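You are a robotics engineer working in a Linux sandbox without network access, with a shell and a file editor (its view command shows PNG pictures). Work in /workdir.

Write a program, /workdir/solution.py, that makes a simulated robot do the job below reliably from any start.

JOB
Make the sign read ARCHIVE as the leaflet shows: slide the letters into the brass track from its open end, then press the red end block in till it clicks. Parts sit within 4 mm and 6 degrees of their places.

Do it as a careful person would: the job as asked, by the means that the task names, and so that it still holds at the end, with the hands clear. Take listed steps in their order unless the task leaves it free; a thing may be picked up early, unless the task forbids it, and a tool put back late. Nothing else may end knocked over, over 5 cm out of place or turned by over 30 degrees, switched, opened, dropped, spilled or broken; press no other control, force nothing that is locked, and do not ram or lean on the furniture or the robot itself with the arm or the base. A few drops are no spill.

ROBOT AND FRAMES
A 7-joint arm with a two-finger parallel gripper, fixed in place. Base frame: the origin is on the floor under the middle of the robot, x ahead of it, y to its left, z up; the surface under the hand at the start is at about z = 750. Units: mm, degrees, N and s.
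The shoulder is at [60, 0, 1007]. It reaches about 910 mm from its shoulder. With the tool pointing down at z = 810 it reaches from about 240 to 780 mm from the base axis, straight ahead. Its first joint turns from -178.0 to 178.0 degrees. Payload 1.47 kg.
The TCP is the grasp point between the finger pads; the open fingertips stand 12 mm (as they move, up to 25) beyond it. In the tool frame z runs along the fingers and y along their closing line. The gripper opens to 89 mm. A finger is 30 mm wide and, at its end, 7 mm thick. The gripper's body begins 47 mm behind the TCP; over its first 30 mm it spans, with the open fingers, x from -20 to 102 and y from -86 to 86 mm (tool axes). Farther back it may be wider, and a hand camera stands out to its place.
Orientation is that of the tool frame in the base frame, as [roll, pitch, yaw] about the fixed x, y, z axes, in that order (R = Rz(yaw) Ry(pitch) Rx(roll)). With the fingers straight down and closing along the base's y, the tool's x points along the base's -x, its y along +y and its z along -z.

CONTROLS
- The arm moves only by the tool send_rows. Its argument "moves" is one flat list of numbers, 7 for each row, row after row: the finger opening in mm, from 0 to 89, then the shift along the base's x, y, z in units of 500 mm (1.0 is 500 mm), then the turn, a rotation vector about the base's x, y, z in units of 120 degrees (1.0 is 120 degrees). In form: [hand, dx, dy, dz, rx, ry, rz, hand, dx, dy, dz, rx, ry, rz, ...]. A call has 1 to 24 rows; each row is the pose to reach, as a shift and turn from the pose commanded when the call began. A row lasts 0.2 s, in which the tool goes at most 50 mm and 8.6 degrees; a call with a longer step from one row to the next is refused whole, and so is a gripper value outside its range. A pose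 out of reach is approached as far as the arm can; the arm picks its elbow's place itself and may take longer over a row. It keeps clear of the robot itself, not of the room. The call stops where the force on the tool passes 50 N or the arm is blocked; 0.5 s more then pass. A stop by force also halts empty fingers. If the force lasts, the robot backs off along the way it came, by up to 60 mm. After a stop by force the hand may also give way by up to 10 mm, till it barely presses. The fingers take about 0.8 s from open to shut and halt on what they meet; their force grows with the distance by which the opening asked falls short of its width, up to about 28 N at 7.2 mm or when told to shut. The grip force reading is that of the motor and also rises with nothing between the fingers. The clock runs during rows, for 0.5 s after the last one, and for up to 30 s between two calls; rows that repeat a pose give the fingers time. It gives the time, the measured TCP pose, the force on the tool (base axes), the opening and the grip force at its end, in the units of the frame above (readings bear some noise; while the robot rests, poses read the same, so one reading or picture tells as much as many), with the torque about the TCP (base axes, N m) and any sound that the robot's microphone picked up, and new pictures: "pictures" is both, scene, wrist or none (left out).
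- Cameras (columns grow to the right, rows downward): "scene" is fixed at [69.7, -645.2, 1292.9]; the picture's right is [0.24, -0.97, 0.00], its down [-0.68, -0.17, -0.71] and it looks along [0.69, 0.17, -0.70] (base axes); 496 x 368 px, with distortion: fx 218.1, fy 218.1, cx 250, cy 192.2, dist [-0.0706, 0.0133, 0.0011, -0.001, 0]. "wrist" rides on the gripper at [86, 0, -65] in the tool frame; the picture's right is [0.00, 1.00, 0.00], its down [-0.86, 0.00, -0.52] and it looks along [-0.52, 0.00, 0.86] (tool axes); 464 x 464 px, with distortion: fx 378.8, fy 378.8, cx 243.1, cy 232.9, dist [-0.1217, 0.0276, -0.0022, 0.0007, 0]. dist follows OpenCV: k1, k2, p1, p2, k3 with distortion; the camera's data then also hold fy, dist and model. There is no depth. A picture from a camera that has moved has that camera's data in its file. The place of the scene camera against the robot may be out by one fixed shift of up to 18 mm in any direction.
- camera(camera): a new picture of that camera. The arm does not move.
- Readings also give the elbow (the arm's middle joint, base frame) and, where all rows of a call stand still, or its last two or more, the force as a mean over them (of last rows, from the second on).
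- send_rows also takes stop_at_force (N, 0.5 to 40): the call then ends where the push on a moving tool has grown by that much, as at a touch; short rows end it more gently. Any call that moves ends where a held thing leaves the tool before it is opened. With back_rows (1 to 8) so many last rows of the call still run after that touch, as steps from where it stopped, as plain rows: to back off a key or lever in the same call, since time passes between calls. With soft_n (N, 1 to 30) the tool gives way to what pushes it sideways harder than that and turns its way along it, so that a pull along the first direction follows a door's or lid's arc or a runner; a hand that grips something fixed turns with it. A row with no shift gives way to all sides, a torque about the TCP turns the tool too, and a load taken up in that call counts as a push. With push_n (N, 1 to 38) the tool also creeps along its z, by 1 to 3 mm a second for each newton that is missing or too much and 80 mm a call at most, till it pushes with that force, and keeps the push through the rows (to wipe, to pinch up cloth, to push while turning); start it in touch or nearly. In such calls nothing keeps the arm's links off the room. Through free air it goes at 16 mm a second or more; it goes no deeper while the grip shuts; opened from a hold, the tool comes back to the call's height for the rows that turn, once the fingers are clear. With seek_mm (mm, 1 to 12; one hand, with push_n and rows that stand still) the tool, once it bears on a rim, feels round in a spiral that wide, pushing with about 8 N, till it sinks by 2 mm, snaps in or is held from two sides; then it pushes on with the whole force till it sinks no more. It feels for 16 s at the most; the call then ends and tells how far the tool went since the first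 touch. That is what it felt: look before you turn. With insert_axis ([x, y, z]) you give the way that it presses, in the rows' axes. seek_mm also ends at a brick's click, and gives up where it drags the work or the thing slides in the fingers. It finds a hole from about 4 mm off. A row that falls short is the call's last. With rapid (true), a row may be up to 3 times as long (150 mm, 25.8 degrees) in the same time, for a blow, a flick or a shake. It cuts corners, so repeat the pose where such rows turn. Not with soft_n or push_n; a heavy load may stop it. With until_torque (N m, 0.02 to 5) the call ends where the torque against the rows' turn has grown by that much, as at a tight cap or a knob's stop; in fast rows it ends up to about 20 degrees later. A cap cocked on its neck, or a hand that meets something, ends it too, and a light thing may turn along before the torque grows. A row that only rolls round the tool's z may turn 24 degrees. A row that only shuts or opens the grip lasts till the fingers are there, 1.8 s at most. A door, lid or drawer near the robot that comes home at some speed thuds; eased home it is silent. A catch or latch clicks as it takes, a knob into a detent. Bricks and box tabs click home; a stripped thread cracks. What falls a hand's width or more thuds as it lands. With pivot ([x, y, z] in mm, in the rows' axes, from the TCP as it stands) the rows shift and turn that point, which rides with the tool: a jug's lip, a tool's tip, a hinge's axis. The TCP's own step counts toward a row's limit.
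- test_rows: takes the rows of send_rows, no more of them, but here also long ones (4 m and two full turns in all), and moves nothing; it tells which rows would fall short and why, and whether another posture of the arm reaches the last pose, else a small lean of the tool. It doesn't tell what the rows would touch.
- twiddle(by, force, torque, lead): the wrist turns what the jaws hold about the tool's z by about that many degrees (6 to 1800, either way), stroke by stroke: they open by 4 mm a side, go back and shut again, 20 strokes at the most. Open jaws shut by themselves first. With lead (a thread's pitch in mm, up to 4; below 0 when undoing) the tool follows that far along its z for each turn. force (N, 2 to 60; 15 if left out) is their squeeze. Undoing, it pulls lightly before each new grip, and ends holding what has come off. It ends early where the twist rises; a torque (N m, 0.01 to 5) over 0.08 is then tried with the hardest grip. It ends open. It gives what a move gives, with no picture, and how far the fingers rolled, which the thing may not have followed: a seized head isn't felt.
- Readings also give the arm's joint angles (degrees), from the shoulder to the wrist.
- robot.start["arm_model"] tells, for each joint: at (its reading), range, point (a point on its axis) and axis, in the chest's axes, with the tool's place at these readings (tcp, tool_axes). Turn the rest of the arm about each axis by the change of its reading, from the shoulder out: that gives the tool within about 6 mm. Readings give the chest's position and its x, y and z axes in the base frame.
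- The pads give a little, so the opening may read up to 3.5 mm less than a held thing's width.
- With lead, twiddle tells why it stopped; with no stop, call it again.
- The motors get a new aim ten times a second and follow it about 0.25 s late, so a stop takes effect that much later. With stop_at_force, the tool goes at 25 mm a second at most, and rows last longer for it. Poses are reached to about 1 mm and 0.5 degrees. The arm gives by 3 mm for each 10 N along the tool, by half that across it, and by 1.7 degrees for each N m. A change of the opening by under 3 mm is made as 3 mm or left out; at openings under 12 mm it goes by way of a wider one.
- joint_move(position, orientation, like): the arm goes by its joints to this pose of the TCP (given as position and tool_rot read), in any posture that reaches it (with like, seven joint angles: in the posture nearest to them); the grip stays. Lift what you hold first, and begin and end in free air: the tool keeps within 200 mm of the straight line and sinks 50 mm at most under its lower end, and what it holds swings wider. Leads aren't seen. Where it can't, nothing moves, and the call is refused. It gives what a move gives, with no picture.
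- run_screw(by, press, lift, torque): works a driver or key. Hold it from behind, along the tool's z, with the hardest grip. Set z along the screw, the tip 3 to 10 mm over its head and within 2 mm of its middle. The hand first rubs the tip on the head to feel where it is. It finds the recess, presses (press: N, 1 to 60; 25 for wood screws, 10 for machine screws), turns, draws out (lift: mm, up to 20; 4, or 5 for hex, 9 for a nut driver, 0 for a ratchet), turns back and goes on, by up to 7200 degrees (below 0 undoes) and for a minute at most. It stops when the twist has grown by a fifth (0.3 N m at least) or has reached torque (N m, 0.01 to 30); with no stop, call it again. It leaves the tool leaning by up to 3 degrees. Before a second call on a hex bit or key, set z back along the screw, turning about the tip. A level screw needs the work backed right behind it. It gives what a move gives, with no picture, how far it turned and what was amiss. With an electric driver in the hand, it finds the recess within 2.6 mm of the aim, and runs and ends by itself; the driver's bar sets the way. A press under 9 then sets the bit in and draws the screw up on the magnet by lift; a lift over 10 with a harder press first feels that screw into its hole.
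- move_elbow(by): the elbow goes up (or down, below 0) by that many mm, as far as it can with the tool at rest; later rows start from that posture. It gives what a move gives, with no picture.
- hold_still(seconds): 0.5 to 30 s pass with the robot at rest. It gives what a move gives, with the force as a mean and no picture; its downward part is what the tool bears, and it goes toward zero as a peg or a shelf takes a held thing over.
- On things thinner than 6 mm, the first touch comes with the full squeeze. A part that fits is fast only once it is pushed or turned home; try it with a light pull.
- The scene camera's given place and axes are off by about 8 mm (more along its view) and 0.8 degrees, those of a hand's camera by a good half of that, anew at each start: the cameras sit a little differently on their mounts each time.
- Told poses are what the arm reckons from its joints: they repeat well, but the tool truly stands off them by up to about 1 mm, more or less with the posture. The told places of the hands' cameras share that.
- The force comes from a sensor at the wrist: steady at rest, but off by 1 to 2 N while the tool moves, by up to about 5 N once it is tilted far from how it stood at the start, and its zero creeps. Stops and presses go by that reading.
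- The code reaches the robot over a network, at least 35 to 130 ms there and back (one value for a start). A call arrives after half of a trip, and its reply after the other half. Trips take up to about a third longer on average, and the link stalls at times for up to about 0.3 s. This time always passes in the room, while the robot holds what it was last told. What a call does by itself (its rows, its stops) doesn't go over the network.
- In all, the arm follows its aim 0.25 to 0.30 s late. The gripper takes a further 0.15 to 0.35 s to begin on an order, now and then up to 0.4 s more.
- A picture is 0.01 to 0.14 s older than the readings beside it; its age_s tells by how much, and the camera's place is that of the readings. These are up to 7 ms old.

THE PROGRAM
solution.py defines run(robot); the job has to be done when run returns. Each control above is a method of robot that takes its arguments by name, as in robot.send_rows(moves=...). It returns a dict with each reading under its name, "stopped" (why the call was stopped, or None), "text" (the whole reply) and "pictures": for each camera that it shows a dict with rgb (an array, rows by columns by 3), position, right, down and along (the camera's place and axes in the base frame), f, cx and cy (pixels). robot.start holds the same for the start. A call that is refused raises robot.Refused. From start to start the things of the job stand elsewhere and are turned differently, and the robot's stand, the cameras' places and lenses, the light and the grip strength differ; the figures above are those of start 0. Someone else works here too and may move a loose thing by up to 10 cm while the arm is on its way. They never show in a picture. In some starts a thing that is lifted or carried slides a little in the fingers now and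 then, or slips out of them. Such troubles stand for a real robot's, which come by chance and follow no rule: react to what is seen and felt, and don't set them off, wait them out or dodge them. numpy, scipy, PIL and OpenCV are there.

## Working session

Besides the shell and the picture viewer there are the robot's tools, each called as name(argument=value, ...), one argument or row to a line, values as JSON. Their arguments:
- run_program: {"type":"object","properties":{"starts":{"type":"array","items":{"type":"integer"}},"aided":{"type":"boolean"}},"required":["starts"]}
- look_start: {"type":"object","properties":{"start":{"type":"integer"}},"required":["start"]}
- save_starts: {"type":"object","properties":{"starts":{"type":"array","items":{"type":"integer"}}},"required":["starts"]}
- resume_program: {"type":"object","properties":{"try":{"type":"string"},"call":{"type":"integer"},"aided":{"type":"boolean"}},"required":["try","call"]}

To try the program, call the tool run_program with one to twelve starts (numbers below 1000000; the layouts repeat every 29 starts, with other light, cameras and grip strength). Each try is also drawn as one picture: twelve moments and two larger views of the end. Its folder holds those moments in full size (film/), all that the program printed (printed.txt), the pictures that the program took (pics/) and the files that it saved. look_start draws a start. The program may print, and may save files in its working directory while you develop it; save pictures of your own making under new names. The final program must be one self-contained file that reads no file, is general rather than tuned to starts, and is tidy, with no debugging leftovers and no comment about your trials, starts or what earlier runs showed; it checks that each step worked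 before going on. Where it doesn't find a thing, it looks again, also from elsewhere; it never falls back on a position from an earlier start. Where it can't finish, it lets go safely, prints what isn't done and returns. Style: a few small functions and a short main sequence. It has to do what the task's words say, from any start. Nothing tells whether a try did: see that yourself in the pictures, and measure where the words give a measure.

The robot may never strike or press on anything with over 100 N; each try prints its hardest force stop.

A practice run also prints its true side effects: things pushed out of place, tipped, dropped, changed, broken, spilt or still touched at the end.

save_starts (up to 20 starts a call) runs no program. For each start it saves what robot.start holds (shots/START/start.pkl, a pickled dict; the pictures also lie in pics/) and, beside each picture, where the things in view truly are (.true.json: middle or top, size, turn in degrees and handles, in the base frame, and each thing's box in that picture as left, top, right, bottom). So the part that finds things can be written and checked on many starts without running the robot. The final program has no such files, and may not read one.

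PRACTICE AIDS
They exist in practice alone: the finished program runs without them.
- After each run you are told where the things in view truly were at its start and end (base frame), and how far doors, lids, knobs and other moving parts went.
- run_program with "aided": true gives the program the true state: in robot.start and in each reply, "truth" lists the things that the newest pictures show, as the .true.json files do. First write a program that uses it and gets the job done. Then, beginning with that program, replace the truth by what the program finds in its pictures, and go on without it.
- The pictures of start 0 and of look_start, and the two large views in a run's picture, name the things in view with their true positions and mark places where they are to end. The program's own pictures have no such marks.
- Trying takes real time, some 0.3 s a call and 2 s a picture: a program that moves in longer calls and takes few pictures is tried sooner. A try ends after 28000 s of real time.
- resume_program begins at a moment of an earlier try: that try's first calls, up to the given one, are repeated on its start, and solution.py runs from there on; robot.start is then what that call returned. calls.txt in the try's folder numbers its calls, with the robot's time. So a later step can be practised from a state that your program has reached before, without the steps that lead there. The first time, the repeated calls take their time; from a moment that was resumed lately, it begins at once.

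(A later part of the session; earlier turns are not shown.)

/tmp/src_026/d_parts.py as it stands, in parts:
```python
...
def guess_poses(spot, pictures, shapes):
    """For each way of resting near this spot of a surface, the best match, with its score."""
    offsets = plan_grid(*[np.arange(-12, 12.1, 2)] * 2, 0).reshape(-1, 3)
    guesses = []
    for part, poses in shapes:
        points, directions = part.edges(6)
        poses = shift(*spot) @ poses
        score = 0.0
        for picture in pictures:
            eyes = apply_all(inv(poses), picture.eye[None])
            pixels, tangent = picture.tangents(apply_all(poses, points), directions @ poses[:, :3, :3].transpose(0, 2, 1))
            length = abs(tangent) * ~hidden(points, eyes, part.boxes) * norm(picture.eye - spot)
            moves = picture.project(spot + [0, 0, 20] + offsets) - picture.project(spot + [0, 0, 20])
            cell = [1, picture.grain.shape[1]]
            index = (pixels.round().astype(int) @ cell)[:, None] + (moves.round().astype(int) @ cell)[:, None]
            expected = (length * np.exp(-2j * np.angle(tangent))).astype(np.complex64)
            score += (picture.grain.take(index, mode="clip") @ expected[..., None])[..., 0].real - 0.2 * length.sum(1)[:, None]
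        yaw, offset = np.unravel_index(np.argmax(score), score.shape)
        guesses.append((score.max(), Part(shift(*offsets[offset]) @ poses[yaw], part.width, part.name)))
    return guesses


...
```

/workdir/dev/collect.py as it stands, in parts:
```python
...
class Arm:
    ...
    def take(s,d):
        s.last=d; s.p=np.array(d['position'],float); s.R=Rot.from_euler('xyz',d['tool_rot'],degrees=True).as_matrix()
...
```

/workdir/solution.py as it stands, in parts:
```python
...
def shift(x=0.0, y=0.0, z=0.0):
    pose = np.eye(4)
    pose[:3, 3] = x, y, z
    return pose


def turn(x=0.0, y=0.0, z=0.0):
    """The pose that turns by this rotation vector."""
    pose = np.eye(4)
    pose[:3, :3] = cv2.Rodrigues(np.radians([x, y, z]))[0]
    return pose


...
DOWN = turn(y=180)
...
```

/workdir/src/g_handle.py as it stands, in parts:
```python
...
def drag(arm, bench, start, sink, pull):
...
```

```bash
cd /workdir; sed -n 560,1100p solution.py
```

```text
    guesses = [guess for level in levels for guess in guess_poses(np.r_[spot[:2], level], pictures[:5], shapes)]
    return max((refine(part, pictures, bench.bodies(), RESTING[:6] + (50 if part.name else 0.3,), (4, 3, 3, 2))
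                for _, part in sorted(guesses, key=lambda guess: -guess[0])[:5]), key=lambda part: part.evidence)


def part_at(spot, pictures, bench, block, thorough):
    """The tile or block that explains the edges at this spot, or None."""
    near = best_views(pictures, np.r_[spot[:2], bench.ground(spot)], 6)
    if len(near) < 2:
        return None
    part = best_fit(spot, near, bench, resting_shapes(block, False))
    if thorough or 0.35 < part.fit < 0.62:
        leaning = best_fit(spot, near, bench, resting_shapes(block, True))
        part = leaning if leaning.evidence > 1.1 * part.evidence + 10 else part
    if not block:
        read_letter(part, pictures, bench.bodies())
    if part.name:
        return part if part.fit > 0.35 else None
    return part if part.fit > 0.48 and part.evidence > 60 and paleness(part, near) > 0.6 else None


def colour_maps(picture):
    """How ivory, how red and how blue each pixel is."""
    red, green, blue = np.moveaxis(np.log(picture.smooth + 8), -1, 0)
    ivory = cv2.morphologyEx(picture.smooth.min(2), cv2.MORPH_CLOSE, np.ones((9, 9))) / 255
    return np.dstack([ivory, np.clip(red - green - 1.5 * abs(green - blue), 0, 0.8), blue - red])


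def agreed_colours(pictures, grid):
    """The colour values that most pictures reach at these points; 0 where under two of them see."""
    stack = np.sort([np.where(picture.shows(grid)[..., None], sample(colour_maps(picture), picture.project(grid)), np.inf)
                     for picture in pictures], 0)
    count = np.isfinite(stack).sum(0)
    return np.float32(np.where(count > 1, np.take_along_axis(stack, count[None] // 4, 0)[0], 0))


def desk_grid(bench, z):
    return apply(bench.board, plan_grid(np.arange(-510, 511, 3), np.arange(-330, 280, 3), z))


def likely_spots(pictures, bench, block):
    """Places where the pictures agree on a small patch of the part's colour above the surface."""
    grid = desk_grid(bench, 0)
    grid[..., 2] = bench.ground(grid)
    strength = 0.0
    for height in (18,) if block else (15, 27, 40):
        plan = agreed_colours(pictures, grid + [0, 0, height])[..., int(block)].copy()
        plan -= cv2.morphologyEx(plan, cv2.MORPH_OPEN, np.ones((17, 17)))
        blobs = cv2.GaussianBlur(plan, (0, 0), 2.2) - cv2.GaussianBlur(plan, (0, 0), 8)
        strength = np.maximum(strength, blobs * (blobs == maximum_filter(blobs, 9)))
    peaks = (strength == maximum_filter(strength, 7)) & (strength > 0.06) & (bench.headroom(grid) > 5)
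    return grid[peaks][np.argsort(-strength[peaks])]


def tight_box(patch, bare):
    """The body round the patch's points that takes in the fewest of the bare ones."""
    def box(yaw):
        flat = apply(turn(z=-yaw), patch)[:, :2]
        return (*flat.min(0) - 1, DESK), (*flat.max(0) + 1, FOLDER_TOP)

    yaw = min(range(90), key=lambda yaw: (box_distance(apply(turn(z=-yaw), bare), box(yaw)) < 0.1).sum())
    return turn(z=yaw), (box(yaw),)


def find_clutter(pictures, bench):
    """Boxes round the blue folders that lie beside the board."""
    grid = desk_grid(bench, FOLDER_TOP)
    blue = agreed_colours(pictures, grid)[..., 2] * (bench.headroom(grid) > 0)
    count, labels = cv2.connectedComponents(np.uint8(blue > 0.7))
    patches = [grid[labels == label] for label in range(1, count)]
    return [tight_box(patch, grid[(labels == 0) & (blue != 0)]) for patch in patches if len(patch) > 300]


def find_leaflet(pictures, bench):
    """How far along the board the leaflet's middle stands, from where its white bottom margin ends."""
    xs = np.arange(100, 321, 2)
    margin = apply(bench.board, [[(x, 184 + up / 2, DESK + up) for x in xs] for up in range(8, 22, 3)])
    white = agreed_colours(pictures, margin)[..., 0].max(0)
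    return xs[10 + np.convolve(white, np.repeat([-1, 1], 10), "valid").argmax()] - LEAFLET_WIDTH / 2


def admit(part, bench):
    """Add a part to the bench, unless it is known already or would lie inside something else."""
    points = apply(part.pose, np.vstack([part.edges()[0], [0, 0, part.height / 2]]))
    depth = max(-box_distance(apply(inv(pose), points), box).min()
                for pose, boxes in replace(bench, clutter=[]).bodies() for box in boxes)
    if depth < 4.1 and part.name not in bench.placed + [other.name for other in bench.loose if other.name]:
        bench.loose.append(part)


def find_parts(pictures, bench):
    """Add the loose parts that these pictures show to the bench: first the plain ones, then the awkward ones."""
    spots = {block: likely_spots(pictures, bench, block) for block in (False, True)}
    for thorough, most in ((False, 25), (True, 5)):
        found = [part_at(spot, pictures, bench, block, thorough)
                 for block in spots for spot in list(filter(bench.vacant, spots[block]))[:most]]
        for part in sorted(filter(None, found), key=lambda part: (not part.name, -part.evidence)):
            admit(part, bench)


@dataclass
class Sign:
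    """The plinth and its brass track, as a thing to fit to pictures."""
    pose: np.ndarray
    fit: float = 0.0
    evidence: float = 0.0
    name, width, boxes = "sign", 229, SIGN

    @property
    def centre(self):
        return apply(self.pose, [POCKET_START, 0, TRACK_TOP])

    @staticmethod
    @lru_cache(None)
    def edges(spacing=3):
        pocket = (POCKET_START, -9.7, TRACK_FLOOR), (POCKET_END, 9.7, TRACK_TOP)
        lips = (CLOSED_END, -6.7, TRACK_FLOOR), (POCKET_START - 4, 6.7, TRACK_TOP)
        rims = []
        for box in (PLINTH, RAIL, END_STOP, pocket, lips):
            points, directions = creases((box,), spacing)
            closed = (directions[:, 0] > 0) | (abs(points[:, 0]) > 100)
            rims.append(np.c_[points, directions][closed & (points[:, 2] == box[1][2])])
        return np.hsplit(np.vstack(rims), 2)


def search_sign(pictures, bench):
    """The sign's best pose anywhere near its last one."""
    points, directions = Sign.edges(16)
    offsets = plan_grid(*[np.arange(-114, 115, 3)] * 2, 0).reshape(-1, 1, 3)
    guesses = []
    for yaw in np.arange(-45, 46, 1.5):
        pose, score = bench.track @ turn(z=yaw), 0.0
        for picture in best_views(pictures, apply(bench.track, [0, 0, MAT_TOP]), 6):
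            pixels, tangent = picture.tangents(apply(pose, points) + offsets, directions @ pose[:3, :3].T)
            score += picture.alignment(pixels, tangent).sum(1)
        guesses.append((score.max(), Sign(shift(*offsets[score.argmax(), 0]) @ pose)))
    return max((refine(sign, pictures, [], LEVEL, (6, 4, 3, 2)) for _, sign in sorted(guesses, key=lambda g: -g[0])[:4]),
               key=lambda sign: sign.evidence)


# ---------------------------------------------------------------- the arm

def pose_of(reading):
    pose = shift(*reading["position"])
    pose[:3, :3] = Rotation.from_euler("xyz", reading["tool_rot"], degrees=True).as_matrix()
    return pose


class Kinematics:
    """The arm's chain of joints; works on many postures at once."""

    def __init__(self, start):
        model, chest = start["arm_model"], np.array(start["chest axes"])
        self.zero, self.limits = np.array(model["at"]), np.array(model["range"])
        self.tool = shift(*model["tcp"] @ chest + start["chest position"])
        self.tool[:3, :3] = Rotation.from_matrix((model["tool_axes"] @ chest).T).as_matrix()
        self.points = model["point"] @ chest + start["chest position"]
        self.axes = model["axis"] @ chest
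        self.axes /= norm(self.axes, axis=1, keepdims=True)

    def forward(self, postures):
        """The tool's poses, and each joint's place and axis."""
        chain = np.tile(np.eye(4), (len(postures), 1, 1))
        joint, points, axes = chain.copy(), [], []
        for point, axis, angles in zip(self.points, self.axes, (postures - self.zero).T):
            points.append(chain[:, :3, :3] @ point + chain[:, :3, 3])
            axes.append(chain[:, :3, :3] @ axis)
            joint[:, :3, :3] = Rotation.from_rotvec(np.outer(angles, axis), degrees=True).as_matrix()
            joint[:, :3, 3] = point - joint[:, :3, :3] @ point
            chain = chain @ joint
        return chain @ self.tool, np.stack(points, 1), np.stack(axes, 1)

    def solve(self, goals):
        """Elbow-up postures for these poses, and which of them get there with room to spare."""
        goals = np.reshape(goals, (-1, 4, 4))
        postures = np.tile([0.0, 20, 0, 100, 0, 60, 0], (len(goals), 1))
        postures[:, 0] = bearing((goals[:, :3, 3] - 250 * goals[:, :3, 2] - self.points[0]).T)
        roll = inv(self.forward(postures)[0]) @ goals
        postures[:, 6] = bearing((roll[:, 1, 0] - roll[:, 0, 1], roll[:, 0, 0] + roll[:, 1, 1]))
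        ease = np.array([1, 1, 0.15, 1, 1, 1, 1])
        for _ in range(25):
            tool, points, axes = self.forward(postures)
            twist = Rotation.from_matrix(goals[:, :3, :3] @ tool[:, :3, :3].transpose(0, 2, 1)).as_rotvec()
            error = np.hstack([(goals - tool)[:, :3, 3] / 300, twist])
            effect = np.concatenate([np.cross(axes, tool[:, None, :3, 3] - points) / 300, axes], 2) * ease[:, None]
            damped = effect.transpose(0, 2, 1) @ effect + 0.002 * np.eye(6)
            step = (effect @ np.linalg.solve(damped, error[..., None]))[..., 0] * ease
            postures += np.degrees(step / np.maximum(1, abs(step).max(1, keepdims=True) / 0.3))
        postures[:, 6] = (postures[:, 6] + 180) % 360 - 180
        spare = np.minimum(postures - self.limits[:, 0], self.limits[:, 1] - postures)
        within = (spare > 6).all(1) & (spare[:, 6] > 6 + 0.3 * abs(postures[:, 4]))
        return postures, within & (norm(error, axis=1) < 0.003) & (postures[:, 3] > 33)


class Arm:
    """The robot's controls in terms of poses, with its newest reading and its load (a part and its grasp)."""

    def __init__(self, robot):
        self.robot, self.reading = robot, robot.start
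        self.kinematics = Kinematics(robot.start)
        self.mount = np.eye(4)
        self.grip = min(self.opening, 89.0)
        self.load, self.tried = None, []
        self.heard_click = False

    @property
    def pose(self):
        return pose_of(self.reading)

    @property
    def posture(self):
        return np.array(self.reading["joint angles"])

    @property
    def opening(self):
        return self.reading["gripper_width"]

    @property
    def force(self):
        return np.array(self.reading.get("mean force") or self.reading["contact_force"])

    def misgiving(self, tool):
        """A cost for going once more to a pose that has been tried already."""
        return sum(60 for pose in self.tried if apart(pose, tool) < 10 and norm((pose - tool)[:3, :3]) < 0.45)

    def send(self, steps, **options):
        """Run rows given as shifts and turns from the present aim; True if nothing stopped them."""
        rows = np.c_[np.full(len(steps), self.grip), np.divide(steps, [500] * 3 + [120] * 3)]
        self.reading = self.robot.send_rows(moves=rows.ravel().tolist(), **options)
        self.heard_click |= bool(re.search(r"heard:.*(snap|click)", self.reading["text"]))
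        return not self.reading["stopped"]

    def move(self, goal, pace=40.0, **options):
        """Go straight to a pose at `pace` mm a row; True if nothing stopped the move."""
        way = np.r_[(goal - self.pose)[:3, 3], rotvec(goal @ inv(self.pose))]
        rows = max(norm(way[:3]) / pace, norm(way[3:]) / 8, 1)
        calls = int(np.ceil(rows / 23))
        shares = np.minimum(np.arange(1, np.ceil(rows / calls) + 2) / np.ceil(rows / calls), 1) / calls
        return all(self.send(np.outer(shares, way), **options) for _ in range(calls))

    def swing(self, goal, posture):
        """Go by the joints, or along the same way by rows where the robot refuses that."""
        angles = Rotation.from_matrix(goal[:3, :3]).as_euler("xyz", degrees=True)
        try:
            self.reading = self.robot.joint_move(position=goal[:3, 3].tolist(), orientation=angles.tolist(),
                                                 like=posture.tolist())
        except self.robot.Refused:
            postures = np.linspace(self.posture, posture, 2 + int(abs(posture - self.posture).max() / 30))
            for pose in self.kinematics.forward(postures[1:])[0]:
                if not self.move(pose):
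                    break
        if self.reading["stopped"] or apart(self.pose, goal) > 6:
            raise Trouble((self.reading["stopped"] or "the arm fell short").split(";")[0].split(": ")[-1])

        self.grip = opening
        self.send(np.zeros((3, 6)))

    def look(self):
        reply = self.robot.camera(camera="wrist")
        return Picture(reply["pictures"]["wrist"], self.pose, self.opening, self.mount)


# ---------------------------------------------------------------- moving about without touching

CRUISE = 895
HAND_BODY = [((-22, -62, -77), (22, 62, -47)), ((-42, -60, -150), (42, 60, -77)),
             ((22, -26, -110), (104, 26, -47)), ((-46, -46, -290), (46, 46, -150))]


@lru_cache(None)
def hand_points(opening):
    """Points over the fingers, the gripper's body, the camera and the wrist, in the tool frame."""
    fingers = finger_boxes(opening)
    return np.vstack([corners(box) for box in fingers + HAND_BODY] + [creases((box,), 7)[0] for box in fingers[::4]]
                     + [creases((box,), 20)[0] for box in fingers[1::4] + fingers[2::4] + HAND_BODY[:3]])


def gaps(points, bench, but=None):
    """Each point's distance from the desk and from all that stands on it."""
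    gap = np.minimum(points[..., 2] - DESK, bench.headroom(points))
    low = points[..., 2] < DESK + 125
    near = gap[low]
    for pose, boxes in bench.bodies(but):
        local = apply(inv(pose), points[low])
        near = np.minimum.reduce([near] + [box_distance(local, box) for box in boxes])
    gap[low] = near
    return gap


def clearance(poses, opening, bench, but=None):
    return gaps(apply_all(np.reshape(poses, (-1, 4, 4)), hand_points(round(opening))), bench, but).min(1)


def links_clear(arm, bench, postures):
    joints = arm.kinematics.forward(postures)[1]
    return gaps(np.linspace(joints[:, 3], joints[:, 5], 6, axis=1), bench).min(1) > 75


def reachable(arm, bench, *stages):
    """Which ways the arm can follow in one posture; each stage holds one pose of every way."""
    postures, solved = arm.kinematics.solve(stages)
    fine = (solved & links_clear(arm, bench, postures)).reshape(len(stages), -1).all(0)
    return fine & (np.ptp(postures.reshape(len(stages), -1, 7), axis=0).max(1) < 50)


def roomy(poses, opening, bench):
    """In which poses the hand, and what it may hold, are well off everything."""
    load = gaps(apply_all(poses, corners(((-20, -15, 25), (20, 15, 50)))), bench).min(1)
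    return (load > 8) & (clearance(poses, opening, bench) > 12)


def over(arm, bench, pose):
    """A pose at cruising height over this one, drawn in toward the robot where reach or room need it."""
    inward = -pose[:2, 3] / norm(pose[:2, 3])
    poses = np.array([shift(*inward * by, max(CRUISE - pose[2, 3], 0)) @ pose for by in (0, 12, 25, 40, 60)])
    return poses[np.argmax(reachable(arm, bench, poses) * (1 + roomy(shift(*-5 * inward) @ poses, 0, bench)))]


def can_descend(arm, bench, *way):
    """Whether the arm can come down from cruising height and follow these poses."""
    return reachable(arm, bench, over(arm, bench, way[0]), *way)[0]


def swing_is_clear(arm, bench, first, last):
    """Whether the joints' straight way is a direct one that keeps off everything."""
    postures = np.linspace(first, last, 30)
    poses = arm.kinematics.forward(postures)[0]
    places = poses[:, :3, 3]
    direct = norm(places - np.linspace(places[0], places[-1], 30), axis=1).max() < 170
    level = places[:, 2].min() > min(places[0, 2], places[-1, 2]) - 30
    return direct and level and roomy(poses, arm.opening, bench).all() and links_clear(arm, bench, postures).all()


def home_pose(bench):
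    return bench.board @ shift(0, -90, CRUISE + 10) @ turn(z=-90) @ DOWN


def rise(arm, bench):
    if arm.pose[2, 3] < CRUISE - 5:
        arm.move(over(arm, bench, arm.pose), 25)


def feel(arm, goal, pace, force):
    """Go straight toward a pose; True if the hand met something. A stop counts only if its force lasts at rest."""
    way, idle = (goal - arm.pose)[:3, 3], arm.force
    step = np.r_[1.2 * way / (norm(way) + 1e-6), 0, 0, 0]
    for _ in range(8):
        if arm.move(goal, pace, stop_at_force=force):
            return False
        for steps in (1, 2):
            arm.send([step] * 3)
            if norm(arm.force - idle) > 1.8:
                arm.send([-steps * step] * 2)
                return True
    return True


def approach(arm, goal, force=6):
    """Go straight to a pose where nothing should be in the way, and come back if something is."""
    start = arm.pose
    if feel(arm, goal, 5, force) and apart(arm.pose, goal) > 3:
        arm.move(start, 15)
        raise Trouble("the hand met something on its way")


def eased(pose, share, back, higher):
    """A pose back toward the wrist and higher up, with this share of the hand's lean taken out."""
    axis = np.cross(pose[:3, 2], [0, 0, -1])
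    lean = np.degrees(np.arctan2(norm(axis), -pose[2, 2]))
    easier = turn(*share * lean * axis / (norm(axis) + 1e-9)) @ pose
    easier[:3, 3] = *(pose[:2, 3] - back * pose[:2, 2]), CRUISE + higher
    return easier


def travel(arm, bench, goal):
    """Go up to cruising height, across by the joints, and down to the goal."""
    rise(arm, bench)
    detours = product(((0.5, 60, 10), (1, 120, 10), (0, 120, 10), (0.5, 60, 70), (0, 0, 70)), (arm.pose, goal))
    stops = np.array([over(arm, bench, goal), home_pose(bench)] + [eased(pose, *how) for how, pose in detours])
    postures, solved = arm.kinematics.solve(stops)
    between = np.flatnonzero(solved[1:] & solved[0]) + 1
    for route in ([*via, 0] for count in range(4) for via in permutations(between, count)):
        legs = zip([arm.posture, *postures[route]], postures[route])
        if solved[0] and all(swing_is_clear(arm, bench, *leg) for leg in legs):
            for stop in route:
                arm.swing(stops[stop], postures[stop])
            return approach(arm, goal) if apart(arm.pose, goal) > 4 else None
    raise Trouble("the arm has no clear way")


# ---------------------------------------------------------------- looking

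def view_pose(target, heading, dip, distance):
    """The tool's pose when its camera looks at the target with this heading and dip."""
    return shift(*target) @ turn(z=heading) @ turn(y=dip - 59) @ DOWN @ shift(0.517 * distance - 86, 0, 65 - 0.856 * distance)


def look_at(arm, bench, target, heading, dip, distance):
    """A picture of the target from as nearly that side as the arm can get."""
    options = sorted(product(range(-160, 161, 16), (0, 10, 20, -20 if dip > 90 else -40), (0, 50)),
                     key=lambda option: np.abs(option) @ [1, 2.2, 0.25])
    poses = np.array([view_pose(target, heading + aside, dip - lower, distance + 3 * max(lower, 0) + farther)
                      for aside, lower, farther in options])
    for pose in poses[reachable(arm, bench, poses)]:
        if clearance(pose, 89, bench)[0] > 25 and can_descend(arm, bench, pose):
            travel(arm, bench, pose)
            return arm.look()
    raise Trouble("no place to look from")


def open_up(arm, bench):
    rise(arm, bench)
    if arm.grip < 88:
        arm.set_grip(89)


def find_board(arm):
    """Turn the wrist camera round where the hand is; failing that, from higher up and to both sides."""
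    pictures, start = [], arm.pose
    for aside, higher in ((0, 0), (0, 50), (-35, 50), (35, 50)):
        place = turn(z=aside) @ shift(z=higher) @ start
        poses = np.array([place @ turn(z=roll) for roll in range(0, 360, 60)])
        postures, solved = arm.kinematics.solve(poses)
        for index in np.argsort(-postures[:, 6] * np.sign(arm.posture[6])):
            if solved[index]:
                arm.swing(poses[index], postures[index])
                pictures.append(arm.look())
        match, board = locate_board(pictures)
        if match > 0.6:
            return Bench(board, board)
    raise Trouble("the parts board was not found")


def survey(arm, bench, spread=0):
    """Pictures of the board and the desk round it from all sides; `spread` shifts and turns the views."""
    open_up(arm, bench)
    rounds = ((0, 62, 12, (-330, -130, 70, 270)), (0, 62, -200, (270, 70, -130, -330)),
              (-90, 75, -18, (-270, -90, 90, 270)), (-105, 100, 140, (320, 220, -280)),
              (180, 62, 12, (-270, -70, 130, 330)), (180, 62, -200, (330, 130, -70, -270)),
              (90, 55, 42, (-270, -90, 90, 270)))
    yaw = bearing(bench.board[:, 0])
    return [look_at(arm, bench, apply(bench.board, [x * (1 + 0.25 * spread), y - 40 * spread, BOARD_TOP]),
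                    yaw + heading + 20 * spread, dip, 300)
            for heading, dip, y, stations in rounds for x in stations]


def take_stock(pictures, bench):
    """Work out afresh where the sign and all loose parts are."""
    tiles = [(part.pose, part.boxes) for part in map(bench.slot, bench.placed)]
    sign = refine(Sign(bench.track), pictures, tiles, LEVEL)
    if sign.fit < 0.35:
        sign = search_sign(pictures, bench)
    if sign.fit < 0.35:
        raise Trouble("the brass track was not found")
    bench.track, bench.leaflet = sign.pose, find_leaflet(pictures, bench)
    bench.loose, bench.clutter = [], find_clutter(pictures, bench) or bench.clutter
    find_parts(pictures, bench)


def inspect(arm, bench, part):
    """Look at both faces of a part from close by, and note it anew if it is there."""
    open_up(arm, bench)
    facing = bearing(part.pose[:, 1] if abs(part.pose[2, 1]) < 0.7 else part.pose[:, 0])
    pictures = [look_at(arm, bench, part.centre, facing + aside, 52, 215) for aside in (25, 155, 270)]
    bench.loose = [other for other in bench.loose if other is not part]
    seen = part_at(part.centre, pictures, bench, part.name == BLOCK, thorough=True)
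    if seen:
        admit(seen, bench)
    else:
        find_parts(pictures, bench)


def read_the_rest(arm, bench):
    for tile in [part for part in bench.loose if not part.name]:
        inspect(arm, bench, tile)


def look_round(arm, bench, spread):
    """Take stock again, with a close look at the last place of each part that has gone missing."""
    before = bench.loose
    take_stock(survey(arm, bench, spread), bench)
    read_the_rest(arm, bench)
    for part in before:
        if not any(norm(other.centre - part.centre) < 15 or part.name and other.name == part.name for other in bench.loose):
            inspect(arm, bench, part)
    for name, home in bench.spares.items():
        # A spare that stands upright well away from its place has been put there by someone else.
        if not any(part.name == name and part.upright and (part.is_at(home) or apart(part.pose, home) > 30)
                   for part in bench.loose):
            bench.upset.add(name)


def get_bearings(arm, bench):
    """Calibrate the camera on the mat and find all parts."""
    pictures = []
    for spread in (0, 0.5):
        pictures += survey(arm, bench, spread)
        bench.board, agreeing = calibrate(pictures, bench.board, arm.mount)
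        if agreeing > 0.5:
            bench.track = bench.board
            take_stock(pictures, bench)
            read_the_rest(arm, bench)
            bench.spares = {part.name: part.pose for part in bench.loose if part.name in SPARES and part.upright}
            return
    raise Trouble("the green mat was not found")


# ---------------------------------------------------------------- picking up and putting down

STANDOFF = 50


@dataclass
class Grasp:
    """A way to hold a part: the tool's pose in the part's frame and the width between the fingers.

    `rest` is the most nearly upright way in which the hand can then put the part on a level surface.
    A rough grasp is not square to two faces, so the part may turn as the fingers shut.
    """
    tool: np.ndarray
    span: float
    rest: np.ndarray
    rough: bool = False

    @property
    def fits_pocket(self):
        return not self.rough and abs(self.tool[1, 1]) > 0.99 and self.tool[2, 2] < -0.85


@lru_cache(None)
def grips(width, block):
    """For each pair of faces: their distance, tool poses that grip them, and the share of them gripped."""
    foot, body = part_boxes(width, block)
    height, found = body[1][2], []
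    for closing, face, span in ((turn(z=90), foot if block else body, width), (turn(), body, 2 * body[1][1]),
                                (turn(x=90), body, height)):
        rolls = [shift(z=height / 2) @ closing @ turn(y=roll) @ turn(z=flip)
                 for roll, flip in product(range(0, 360, 10), (0, 180))]
        offsets = [shift(aside, 0, depth - fingertip(span)) for aside, depth in product(range(-12, 13, 3), range(-9, 13))]
        tools = (np.array(rolls)[:, None] @ offsets).reshape(-1, 4, 4)
```

```bash
cd /workdir; sed -n 1100,1612p solution.py
```

```text
        tools = (np.array(rolls)[:, None] @ offsets).reshape(-1, 4, 4)
        pad = (-15, -99, -15), (15, 99, fingertip(span))
        counts = np.where(abs(closing[:3, 1]) > 0.5, 1, 9)
        patches = face[0] + np.subtract(face[1], face[0]) * (np.indices(counts).reshape(3, -1).T + 0.5) / counts
        share = np.clip(0.5 - box_distance(apply_all(inv(tools), patches), pad) / 3, 0, 1).mean(1)
        off_foot = span > 13 or box_distance(apply_all(inv(tools), creases((foot,), 6)[0]), pad).min(1) > 2.5
        sound = (share > 0.25) & off_foot
        found.append((span, tools[sound], share[sound]))
    return found


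def lean_cost(tools, span):
    """What it costs to lean the hand so over a surface at height 0; infinite where it would touch."""
    points = np.vstack([corners(box) for box in finger_boxes(span) + HAND_BODY])
    heights = tools[:, 2, :3] @ points.T + tools[:, 2, 3:]
    room = (heights - np.where(points[:, 2] < -30, 9, 0)).min(1)
    lean = np.degrees(np.arccos(np.clip(-tools[:, 2, 2], -1, 1)))
    cost = 0.008 * lean ** 2 + 4 * np.maximum(3.5 - room, 0)
    return np.where((room > 1.8) & (lean < 72) & (abs(tools[:, 2, 1]) < 0.5), cost, np.inf)


def grasp_options(part):
    """Grasps and their costs; the cheapest are broad, steep ones from which the part can be stood up."""
    block, options = part.name == BLOCK, []
    tip = 24 if block else 8
    rests = [(0, turn()), (25, turn(x=tip)), (25, turn(x=-tip))]
    rests += [(120, pose @ flip) for pose in lying_poses(block)[block:] for flip in (turn(), turn(z=180))]
    rests = [(extra, grounded(part, pose)) for extra, pose in rests]
    for span, tools, share in grips(round(part.width), block):
        putting = np.array([extra + lean_cost(pose @ tools, span) for extra, pose in rests])
        aside = abs(apply_all(inv(tools), np.array([[0, 0, part.height / 2]]))[:, 0, 0])
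        cost = (1.3 * lean_cost(grounded(part, part.pose) @ tools, span) + putting.min(0)
                + 14 / np.minimum(share, 0.6) + 10 * share + 0.5 * aside)
        options += [(cost[i], Grasp(tools[i], span, rests[putting[:, i].argmin()][1]))
                    for i in np.flatnonzero(np.isfinite(cost))]
    return [(cost + 100 * (not grasp.fits_pocket), grasp) for cost, grasp in options]


def rough_options(part):
    """Grasps across the part's outline from any side, good only for moving it as it lies, and their costs."""
    rest, options = grounded(part, part.pose), []
    outline = apply(rest, part.edges(1)[0])
    for yaw in range(0, 360, 10):
        across = apply(turn(z=-yaw), outline)[:, 1]
        span = np.ptp(across)
        middle = turn(z=yaw) @ shift(y=across.min() + span / 2)
        pad = (-15, -99, -15), (15, 99, fingertip(span))
        touched = [outline[abs(across - end) < 2] for end in (across.min(), across.max())]
        for lean, aside, higher in product(range(-63, 64, 9), range(-15, 16, 5), (0, 3)):
            tips = max(outline[:, 2].max() - 22, 3 + 15 * abs(np.sin(np.radians(lean)))) + higher
            tool = middle @ shift(aside, 0, tips) @ turn(y=lean) @ DOWN @ shift(z=-fingertip(span))
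            bite = min(-box_distance(apply(inv(tool), points), pad).min() for points in (*touched, outline.mean(0)))
            if bite > -3.5:
                cost = 205 + 2.5 * span + 0.02 * lean ** 2 + abs(aside) + 2 * max(6 - bite, 0) ** 2
                options.append((cost, Grasp(inv(rest) @ tool, span, rest, rough=True)))
    return options


def plan_grasp(arm, bench, part, margin):
    """The best grasp within reach that is free by this margin and the opening to come in with, or None."""
    options, best = sorted(grasp_options(part) + rough_options(part), key=lambda o: o[0]), (np.inf, None, None)
    while options and options[0][0] < best[0]:
        batch, options = options[:200], options[200:]
        tools = part.pose @ np.array([grasp.tool for _, grasp in batch])
        usable = reachable(arm, bench, tools, tools @ shift(z=-STANDOFF))
        for (cost, grasp), tool in compress(zip(batch, tools), usable):
            cost += arm.misgiving(tool)
            if (cost >= best[0] or clearance(tool, grasp.span, bench, part)[0] < margin + 0.5
                    or not can_descend(arm, bench, tool @ shift(z=-STANDOFF), tool)):
                continue
            if grasp.fits_pocket and part.name in bench.spares:
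                cost += 100 * (not can_put(arm, bench, part, grasp, bench.spares[part.name]))
            elif grasp.fits_pocket and part.name:
                cost += 100 * (pocket_pose(arm, bench, part, grasp) is None)
            way_in = [tool @ shift(z=-back) for back in (0, 12, 25, STANDOFF)]
            for spare, extra in ((22, 0), (14, 8), (8, 30), (5, 120)):
                room = clearance(shift(z=2) @ way_in, grasp.span + spare, bench, part).min()
                total = cost + extra + 12 * max(3.8 - room, 0)
                if room > margin and total < best[0]:
                    best = total, grasp, grasp.span + spare
    return best[1] and best[1:]


def free_pulls(arm, bench, part):
    """The free ways to drag the part over its surface that open up a grasp, the best first."""
    outline = apply(shift(z=3) @ part.pose, part.edges()[0])
    costs, grasps = map(np.array, zip(*((cost, grasp.tool) for cost, grasp in rough_options(part)[::9])))

    def gain(pull):
        tools = shift(*pull) @ part.pose @ grasps
        usable = reachable(arm, bench, tools) & (clearance(tools, 48, bench, part) > 1.5)
        return usable @ np.exp(-costs / 100)

    pulls = [length * turn(z=yaw)[:3, 0] for length in (30, 60) for yaw in range(0, 360, 15)]
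    pulls = [pull for pull in pulls if gaps(outline + np.linspace(pull / 10, pull, 10)[:, None], bench, part).min() > -1]
    gains = np.array([gain(pull) for pull in pulls])
    return [pulls[index] for index in np.argsort(-gains) if gains[index] > 0]


def plan_drag(arm, bench, part):
    """Where the shut fingers start, how far they sink and how they pull, or None.

    The lower edge of their tips goes behind the part, or else behind the step of its foot.
    """
    hands = np.array([turn(z=yaw) @ turn(y=lean) @ DOWN @ shift(15, 0, -fingertip(0))
                      for lean, yaw in product(range(20, 61, 5), range(0, 360, 10))])
    hands = hands[reachable(arm, bench, shift(*part.centre) @ hands)]
    heights = apply(part.pose, part.edges()[0])[:, 2]
    for pull in free_pulls(arm, bench, part) if len(hands) else []:
        edges = [(part.centre - back * pull / norm(pull), heights.min() + 3.5, 0) for back in range(15, 56, 5)]
        if pull @ part.pose[:3, 2] < -0.45 * norm(pull):
            edges.append((part.centre + 6 * part.pose[:3, 2], heights.max() + 3, 8))
        for spot, height, sink in edges:
            starts = shift(*spot[:2], height) @ hands
            for start in starts[clearance(starts, 0, bench) > 2]:
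                way = [shift(*share * pull[:2], -0.8 * sink) @ start for share in np.linspace(0, 1, 5)]
                way = [shift(z=40) @ start, shift(z=20) @ start, *way, shift(z=45) @ way[-1]]
                if not arm.misgiving(start) and clearance(way, 0, bench, part).min() > 1 and can_descend(arm, bench, *way):
                    return start, sink, pull
    return None


def drag(arm, bench, start, sink, pull):
    arm.tried.append(start)
    travel(arm, bench, over(arm, bench, start))
    arm.set_grip(0)
    approach(arm, shift(z=40) @ start)
    approach(arm, start, 4)
    if sink and touch_down(arm, sink + 4):
        arm.move(shift(z=-4) @ arm.pose, 1)
    arm.move(shift(*pull) @ arm.pose, 3, stop_at_force=12)
    arm.move(shift(z=45) @ arm.pose, 10)


def make_do(arm, bench, part):
    """Drag a part that is hemmed in into the open; failing that, a grasp that may brush what is near."""
    way_out = plan_drag(arm, bench, part)
    if way_out:
        drag(arm, bench, *way_out)
        raise Trouble("the part had to be dragged into the open")
    tight = plan_grasp(arm, bench, part, -1.5) or plan_grasp(arm, bench, part, -4)
    if not tight:
        raise Trouble("the part can be neither gripped nor dragged")
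    return tight


def pocket_pose(arm, bench, part, grasp):
    """How the part is turned in the track's frame when this grasp sets it in the pocket, or None."""
    flips = [turn()] if part.name != BLOCK else [turn(z=180 * (grasp.tool[0, 0] < 0))]
    for flip in flips if part.name and grasp.fits_pocket else []:
        tool = bench.in_pocket(part.name).pose @ flip @ grasp.tool
        way_in = [shift(z=up) @ tool for up in (0, 20, 60)]
        if clearance(way_in, grasp.span + 10, bench, part).min() > 2 and can_descend(arm, bench, *way_in):
            return flip
    return None


def holds(arm, grasp):
    return (6 if grasp.rough else grasp.span - 4.5) < arm.opening < grasp.span + 2.5


def check_hold(arm, grasp):
    if not holds(arm, grasp):
        raise Trouble("the part is not in the fingers")


def see_part(arm, bench, part):
    """The part as a new picture shows it, if it is still in its place."""
    seen = refine(part, [arm.look()], bench.bodies(part), UNMOVED, (5, 4, 3, 2))
    if seen.fit < 0.3 or norm(seen.centre - part.centre) > 4:
        raise Trouble("the part is not where it was")
    return seen


def pick_up(arm, bench, part):
    """Take the part from the desk; its grasp."""
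    grasp, opening = plan_grasp(arm, bench, part, 1) or make_do(arm, bench, part)
    arm.tried.append(part.pose @ grasp.tool)
    standoff = part.pose @ grasp.tool @ shift(z=-STANDOFF)
    open_up(arm, bench)
    travel(arm, bench, over(arm, bench, standoff))
    arm.set_grip(opening)
    approach(arm, standoff)
    seen = see_part(arm, bench, part)
    approach(arm, seen.pose @ grasp.tool, 5)
    arm.set_grip(0 if grasp.rough else grasp.span - 9)
    hold = inv(seen.pose) @ arm.pose
    hold[:3, 3] += grasp.tool[:3, 1] * ((grasp.tool - hold)[:3, 3] @ grasp.tool[:3, 1])
    hold[:3, :3] = grasp.tool[:3, :3]
    grasp = replace(grasp, tool=hold, span=max(arm.opening + 1, 10) if grasp.rough else grasp.span)
    if not holds(arm, grasp):
        let_go(arm, opening)
        raise Trouble("the fingers missed the part")
    bench.loose.remove(part)
    arm.load = part, grasp
    arm.move(shift(z=12) @ arm.pose @ shift(z=-8), 6)
    arm.move(shift(z=12) @ standoff, 12)
    rise(arm, bench)
    check_hold(arm, grasp)
    return grasp


def let_go(arm, opening):
    """Open the fingers and draw them back off the part."""
    arm.set_grip(min(opening, 89))
    arm.load = None
    arm.move(arm.pose @ shift(z=-STANDOFF), 10)


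def slipped_poses(picture, held):
    """The held part's likeliest poses if it has slid or turned between the fingers."""
    pad = picture.tool @ shift(z=15)
    slips = np.array(list(product(range(-9, 10), range(-6, 15), range(-24, 25, 3))))
    poses = np.array([pad @ shift(x, 0, z) @ turn(y=angle) for x, z, angle in slips]) @ inv(pad) @ held.pose
    points, directions = held.edges()
    across = abs(directions @ (inv(held.pose) @ pad)[:3, 1])
    pixels, tangent = picture.tangents(apply_all(poses, points), directions @ poses[:, :3, :3].transpose(0, 2, 1))
    shown = ~hidden(points, apply_all(inv(poses), picture.eye[None]), held.boxes)
    score = ((picture.alignment(pixels, tangent) - 0.3) * shown) @ (0.2 + across) / across.sum()
    return poses[np.argsort(abs(slips) @ [0.012, 0.008, 0.005] - score)[:6]]


def see_hold(arm, picture, part, grasp):
    """The grasp as the picture shows it. A part's place along the fingers is taken over only if it clearly slipped."""
    check_hold(arm, grasp)
    held = replace(part, pose=picture.tool @ inv(grasp.tool))

    def slip(fit):
        """How far the fit lies down from the held part, how far aside of it, and how much it is turned."""
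        moved = fit.centre - held.centre
        return np.array([abs(moved[2]), norm(moved[:2]), norm(rotvec(fit.pose @ inv(held.pose)))])

    def merit(fit):
        votes, counts = edge_votes(fit, [picture], [])
        return (votes / (counts + 3)) @ (0.2 + abs(grasp.tool[:3, 1])) - slip(fit) @ [0.015, 0.04, 0.025]

    sunk = [picture.tool @ shift(*-by * picture.tool[2, :3] * [1, 0, 1]) @ inv(grasp.tool) for by in range(0, 13, 2)]
    fits = [refine(replace(part, pose=pose), [picture], [], IN_HAND, (4, 3, 2), picture.tool)
            for pose in (*sunk, *slipped_poses(picture, held))]
    best = max(fits, key=merit)
    if (slip(best) < [2, 2.5, 3]).all():
        return replace(grasp, tool=grasp.tool @ shift(y=(held.centre - best.centre) @ picture.tool[:3, 1]))
    return replace(grasp, tool=inv(best.pose) @ picture.tool)


def can_put(arm, bench, part, grasp, place):
    tool = place @ grasp.tool
    way = np.array([shift(z=40) @ tool, tool, tool @ shift(z=-STANDOFF)])
    return clearance(shift(z=6) @ way, grasp.span + 16, bench, part).min() > 6 and can_descend(arm, bench, *way)


def free_place(arm, bench, part, grasp):
    """A pose for the held part on the bare desk before the board from which it is easy to take again."""
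    spots = apply(bench.board, plan_grid(np.arange(-300, 301, 50), (-105, -150, -195), DESK)).reshape(-1, 3)
    places = np.array([shift(*spot) @ turn(z=yaw) @ grasp.rest for spot in spots for yaw in range(0, 360, 20)])
    tools = places @ grasp.tool
    postures, _ = arm.kinematics.solve(tools)
    low, high = arm.kinematics.limits.T
    strain = np.maximum(40 - np.minimum(postures - low, high - postures), 0).sum(1) + np.maximum(30 - abs(postures[:, 5]), 0)
    crowding = sum(np.maximum(130 - norm(places[:, :3, 3] - other.centre, axis=1), 0) for other in bench.loose)
    reach = norm(places[:, :2, 3] - arm.kinematics.points[0, :2], axis=1)
    brink = -apply(inv(bench.board), places[:, :3, 3])[:, 1]
    cost = 2 * (strain + crowding) + 0.6 * brink + 0.3 * abs(reach - 490) + 0.05 * norm((tools - arm.pose)[:, :2, 3], axis=1)
    for index in np.argsort(cost + [arm.misgiving(tool) for tool in tools]):
        if can_put(arm, bench, part, grasp, places[index]):
            return places[index]
    raise Trouble("no free place on the desk")


def touch_down(arm, depth, force=3):
    """Lower the hand slowly, by `depth` at most; True if it touched."""
    return feel(arm, shift(z=-depth) @ arm.pose, 1.2, force)


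def put_down(arm, bench, place=None):
    """Put the held part in this pose, or else on the bare desk as upright as it goes, and look at it there."""
    part, grasp = arm.load
    if place is None or not can_put(arm, bench, part, grasp, place):
        place = free_place(arm, bench, part, grasp)
    arm.tried.append(place @ grasp.tool)
    travel(arm, bench, shift(z=30) @ place @ grasp.tool)
    if not grasp.rough:
        grasp = see_hold(arm, arm.look(), part, grasp)
    if not feel(arm, shift(z=8) @ place @ grasp.tool, 4, 4):
        touch_down(arm, 20)
    let_go(arm, grasp.span + 16)
    inspect(arm, bench, replace(part, pose=place))


# ---------------------------------------------------------------- loading the track

def see_track(pictures, bench, bodies=()):
    tiles = [(part.pose, part.boxes) for part in bench.parts()]
    sign = refine(Sign(bench.track), pictures, [*tiles, *bodies], LEVEL, (6, 4, 3, 2))
    if sign.fit < 0.3:
        raise Trouble("the track is not where it was")
    bench.track = sign.pose


def aim(arm, point, target):
    """Bring a point of the tool frame as near to the target as the arm's steps allow."""
    for gain in (1, 0.7, 0.5, 0.5):
        error = target - apply(arm.pose, point)
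        if abs(error[:2]).max() < 0.55:
            break
        arm.send([np.r_[gain * error, 0, 0, 0]] * 2)


def find_pocket(arm, bench, seated, grasp, force):
    """Lower the held part at spots round the tool's seated pose; True once its foot sinks below the rim."""
    foot, rim = inv(grasp.tool)[:3, 3], TRACK_TOP - TRACK_FLOOR + 0.8
    for offset in ((0, 0), (0, 0.8), (0, -0.8), (1, 0), (-1, 0), (1, 0.8), (-1, -0.8), (1, -0.8), (-1, 0.8),
                   (0, 1.6), (0, -1.6), (2, 0), (-2, 0), (0, 2.4), (0, -2.4), (0, 0)):
        goal = shift(*bench.track[:3, :3] @ [*offset, rim + 3]) @ seated
        arm.move(goal, 5)
        aim(arm, foot, apply(goal, foot))
        touch_down(arm, rim + 8, force)
        check_hold(arm, grasp)
        height = (arm.pose - seated)[2, 3]
        # A foot that holds against a light pull has gone in as well.
        if height < rim - 3.4 or feel(arm, shift(z=4) @ arm.pose, 0.7, 2.5):
            touch_down(arm, 5)
            return True
        rim = max(rim, height)
    return False


def set_in_pocket(arm, bench, part, grasp, flip):
    """Lower the held part into the pocket at the track's open end and let go of it."""
    def hover(height):
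        return shift(z=height) @ bench.in_pocket(part.name).pose @ flip @ grasp.tool

    travel(arm, bench, shift(z=CRUISE - hover(0)[2, 3]) @ shift(*-45 * hover(0)[:2, 0]) @ hover(0))
    pictures = [arm.look()]
    grasp = see_hold(arm, pictures[0], part, grasp)
    arm.move(shift(z=CRUISE - hover(0)[2, 3]) @ hover(0), 20)
    approach(arm, hover(18))
    pictures.append(arm.look())
    grasp = see_hold(arm, pictures[1], part, grasp)
    see_track(pictures, bench, [(pictures[1].tool @ inv(grasp.tool), part.boxes)])
    arm.load = part, grasp
    if not find_pocket(arm, bench, hover(0), grasp, 8 if part.name == BLOCK else 3):
        put_down(arm, bench)
        if part.name == BLOCK:
            slide_home(arm, bench, WORD[-1])
        raise Trouble("the part does not go into the pocket")
    let_go(arm, grasp.span + 10)


def pusher(arm, bench, x, tips):
    """The pose that has the shut fingers' middle at x along the track and their tips at that height."""
    heading = 180 * (arm.pose[:3, 0] @ bench.track[:3, 0] > 0)
    return bench.track @ shift(x, 0, tips + fingertip(0)) @ turn(z=heading) @ DOWN


def slide_home(arm, bench, letter):
    """Push the tile from the pocket along the track until it meets its neighbour."""
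    def behind(x, higher=0):
        return pusher(arm, bench, x + 15, TRACK_TOP + 4 + higher)

    home = apply(inv(bench.track), bench.slot(letter).centre)[0] + WIDTH[letter] / 2
    travel(arm, bench, over(arm, bench, behind(POCKET_END + 4)))
    arm.set_grip(0)
    approach(arm, behind(POCKET_END + 4))
    arm.move(behind(home + 4), 4, stop_at_force=3)
    for force in (2.5, 4, 6):
        met = not arm.move(behind(home - 3), 0.5, stop_at_force=force)
        short = (arm.pose - behind(home))[:3, 3] @ bench.track[:3, 0]
        arm.move(behind(home + short + 4), 4)
        if short < 3.5:
            break
    rise(arm, bench)
    if not met or short >= 3.5:
        raise Trouble("the tile did not slide home")


def press_home(arm, bench):
    """Press the end block down with the shut fingers, giving way to side forces, until it clicks."""
    above = pusher(arm, bench, POCKET_START + 18.5, TRACK_FLOOR + 36)
    travel(arm, bench, over(arm, bench, above))
    arm.set_grip(0)
    approach(arm, above)
    idle = arm.force
    if touch_down(arm, 16):
        for _ in range(30):
            push = arm.force - idle
            if push[2] > 44 or arm.heard_click:
                break
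            arm.send([np.r_[np.clip(0.15 * push[:2], -1, 1), -2 if push[2] < 38 else -1, 0, 0, 0]] * 2)
        if arm.heard_click:
            arm.send([[0, 0, -1.5, 0, 0, 0]] * 3)
    arm.send(np.outer(np.arange(1, 13), [0, 0, 4, 0, 0, 0]))
    if not arm.heard_click:
        raise Trouble("the end block did not click")


# ---------------------------------------------------------------- the job

def seek(bench, name):
    """The part of this name, or else the tile with a hidden letter that is most likely to be it."""
    unread = [part for part in bench.loose if not part.name and name != BLOCK and abs(part.width - WIDTH[name]) < 3]
    choice = [part for part in bench.loose if part.name == name] or unread
    if not choice:
        raise Trouble("the part is not in sight")
    return min(choice, key=lambda part: abs(part.width - WIDTH[name]))


def advance(arm, bench, name):
    """One move toward getting the part into the sign; True once it is there.

    A part that is in the way, unread or not held right for the pocket is first put on the bare desk.
    """
    part = seek(bench, name)
    if not (part.name and bench.in_track(part)):
        in_the_way = [other for other in bench.loose if box_distance(apply(inv(bench.track), other.centre), FINGER_ROOM) < 0]
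        part = next((other for other in in_the_way if other is not part), part)
        grasp = pick_up(arm, bench, part)
        flip = pocket_pose(arm, bench, part, grasp) if part.name == name else None
        if flip is None:
            bench.upset |= {part.name} & set(bench.spares)
            put_down(arm, bench)
            return False
        set_in_pocket(arm, bench, part, grasp, flip)
    if name == BLOCK:
        press_home(arm, bench)
    else:
        slide_home(arm, bench, name)
    bench.loose = [other for other in bench.loose if other is not part]
    bench.placed.append(name)
    return True


def put_back(arm, bench, name):
    """One move toward standing a spare tile as it stood at first; True once it does."""
    part, home = seek(bench, name), bench.spares[name]
    if part.name and part.is_at(home):
        bench.upset.discard(name)
        return True
    grasp = pick_up(arm, bench, part)
    put_down(arm, bench, home if part.name and grasp.fits_pocket else None)
    return False


def empty_hand(arm, bench):
    if arm.load and holds(arm, arm.load[1]):
        put_down(arm, bench)
    arm.load = None


def persist(arm, bench, step, name):
    """Repeat a step on one part until it is done; after each setback, look at the whole desk again."""
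    spreads, in_doubt = cycle((0, 0.4, -0.5, 1.2)), False
    arm.tried.clear()
    for _ in range(20):
        try:
            if in_doubt:
                empty_hand(arm, bench)
                look_round(arm, bench, next(spreads))
            if step(arm, bench, name):
                return
            in_doubt = False
        except Trouble as trouble:
            print(f"{name}: {trouble}; looking again")
            in_doubt = True
    raise Trouble(f"{name} could not be put in place")


def is_seen(slot, pictures, bench):
    """Whether the pictures show the part in its place in the sign."""
    if slot.name == BLOCK:
        seen = refine(slot, pictures, bench.bodies(slot), UNMOVED)
        return seen.fit > 0.2 and apart(seen.pose, slot.pose) < 4
    tiles = [Part(slot.pose @ shift(along), slot.width) for along in (-3, -1.5, 0, 1.5, 3)]
    for tile in tiles:
        read_letter(tile, pictures, [])
    return any(tile.name == slot.name for tile in tiles)


def check_sign(arm, bench):
    """Look at the sign from the front; the parts that are not seen in their places."""
    open_up(arm, bench)
    pictures = [look_at(arm, bench, apply(bench.track, [x, 0, 800]), bearing(bench.track[:, 1]) + 0.4 * x, 45, 250)
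                for x in (-60, 10, 80)]
    see_track(pictures, bench)
    return [name for name in bench.placed if not is_seen(bench.slot(name), pictures, bench)]


def clear_off(arm, bench):
    """Leave the hand empty and above the desk."""
    try:
        empty_hand(arm, bench)
        travel(arm, bench, shift(z=70) @ home_pose(bench))
    except (Trouble, arm.robot.Refused):
        if arm.load:
            touch_down(arm, arm.pose[2, 3] - DESK)
            let_go(arm, arm.opening + 16)
        rise(arm, bench)


def run(robot):
    arm, bench, undone = Arm(robot), None, [*WORD, BLOCK]
    try:
        bench = find_board(arm)
        get_bearings(arm, bench)
        while undone:
            persist(arm, bench, put_back if undone[0] in SPARES else advance, undone[0])
            undone = undone[1:] or sorted(bench.upset)
        undone = check_sign(arm, bench)
    except (Trouble, robot.Refused) as trouble:
        print(f"Stopped: {trouble}")
    if bench:
        clear_off(arm, bench)
    print("Not in place: " + ", ".join(undone) if undone else f"The sign reads {WORD} and the end block is home.")
```

```bash
cd /workdir; python3 - <<'EOF'
def sub(f,a,b):
    s=open(f).read(); assert s.count(a)==1,(f,a,s.count(a)); open(f,'w').write(s.replace(a,b))
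sub('src/g_handle.py','def drag(arm, bench, start, sink, pull):\n','def drag(arm, bench, start, sink, pull):\n    """Set the shut fingers behind a part and draw it along its surface."""\n')
sub('src/d_parts.py','''            score += (picture.grain.take(index, mode="clip") @ expected[..., None])[..., 0].real - 0.2 * length.sum(1)[:, None]
''','''            borne_out = (picture.grain.take(index, mode="clip") @ expected[..., None])[..., 0].real
            score += borne_out - 0.2 * length.sum(1)[:, None]
''')
import glob
for f in glob.glob('src/*.py'):
    s=open(f).read()
    a='''    return shift(*target) @ turn(z=heading) @ turn(y=dip - 59) @ DOWN @ shift(0.517 * distance - 86, 0, 65 - 0.856 * distance)
'''
    if a in s:
        sub(f,a,'''    back = shift(0.517 * distance - 86, 0, 65 - 0.856 * distance)
    return shift(*target) @ turn(z=heading) @ turn(y=dip - 59) @ DOWN @ back
''')
EOF
./build.sh final; python3 -m pyflakes solution.py 2>/dev/null; python3 -c "import solution"; wc -l solution.py; grep -c DBG solution.py; cp -r src /tmp/src_027
```

```text
1615 solution.py
1615 solution.py
0
```

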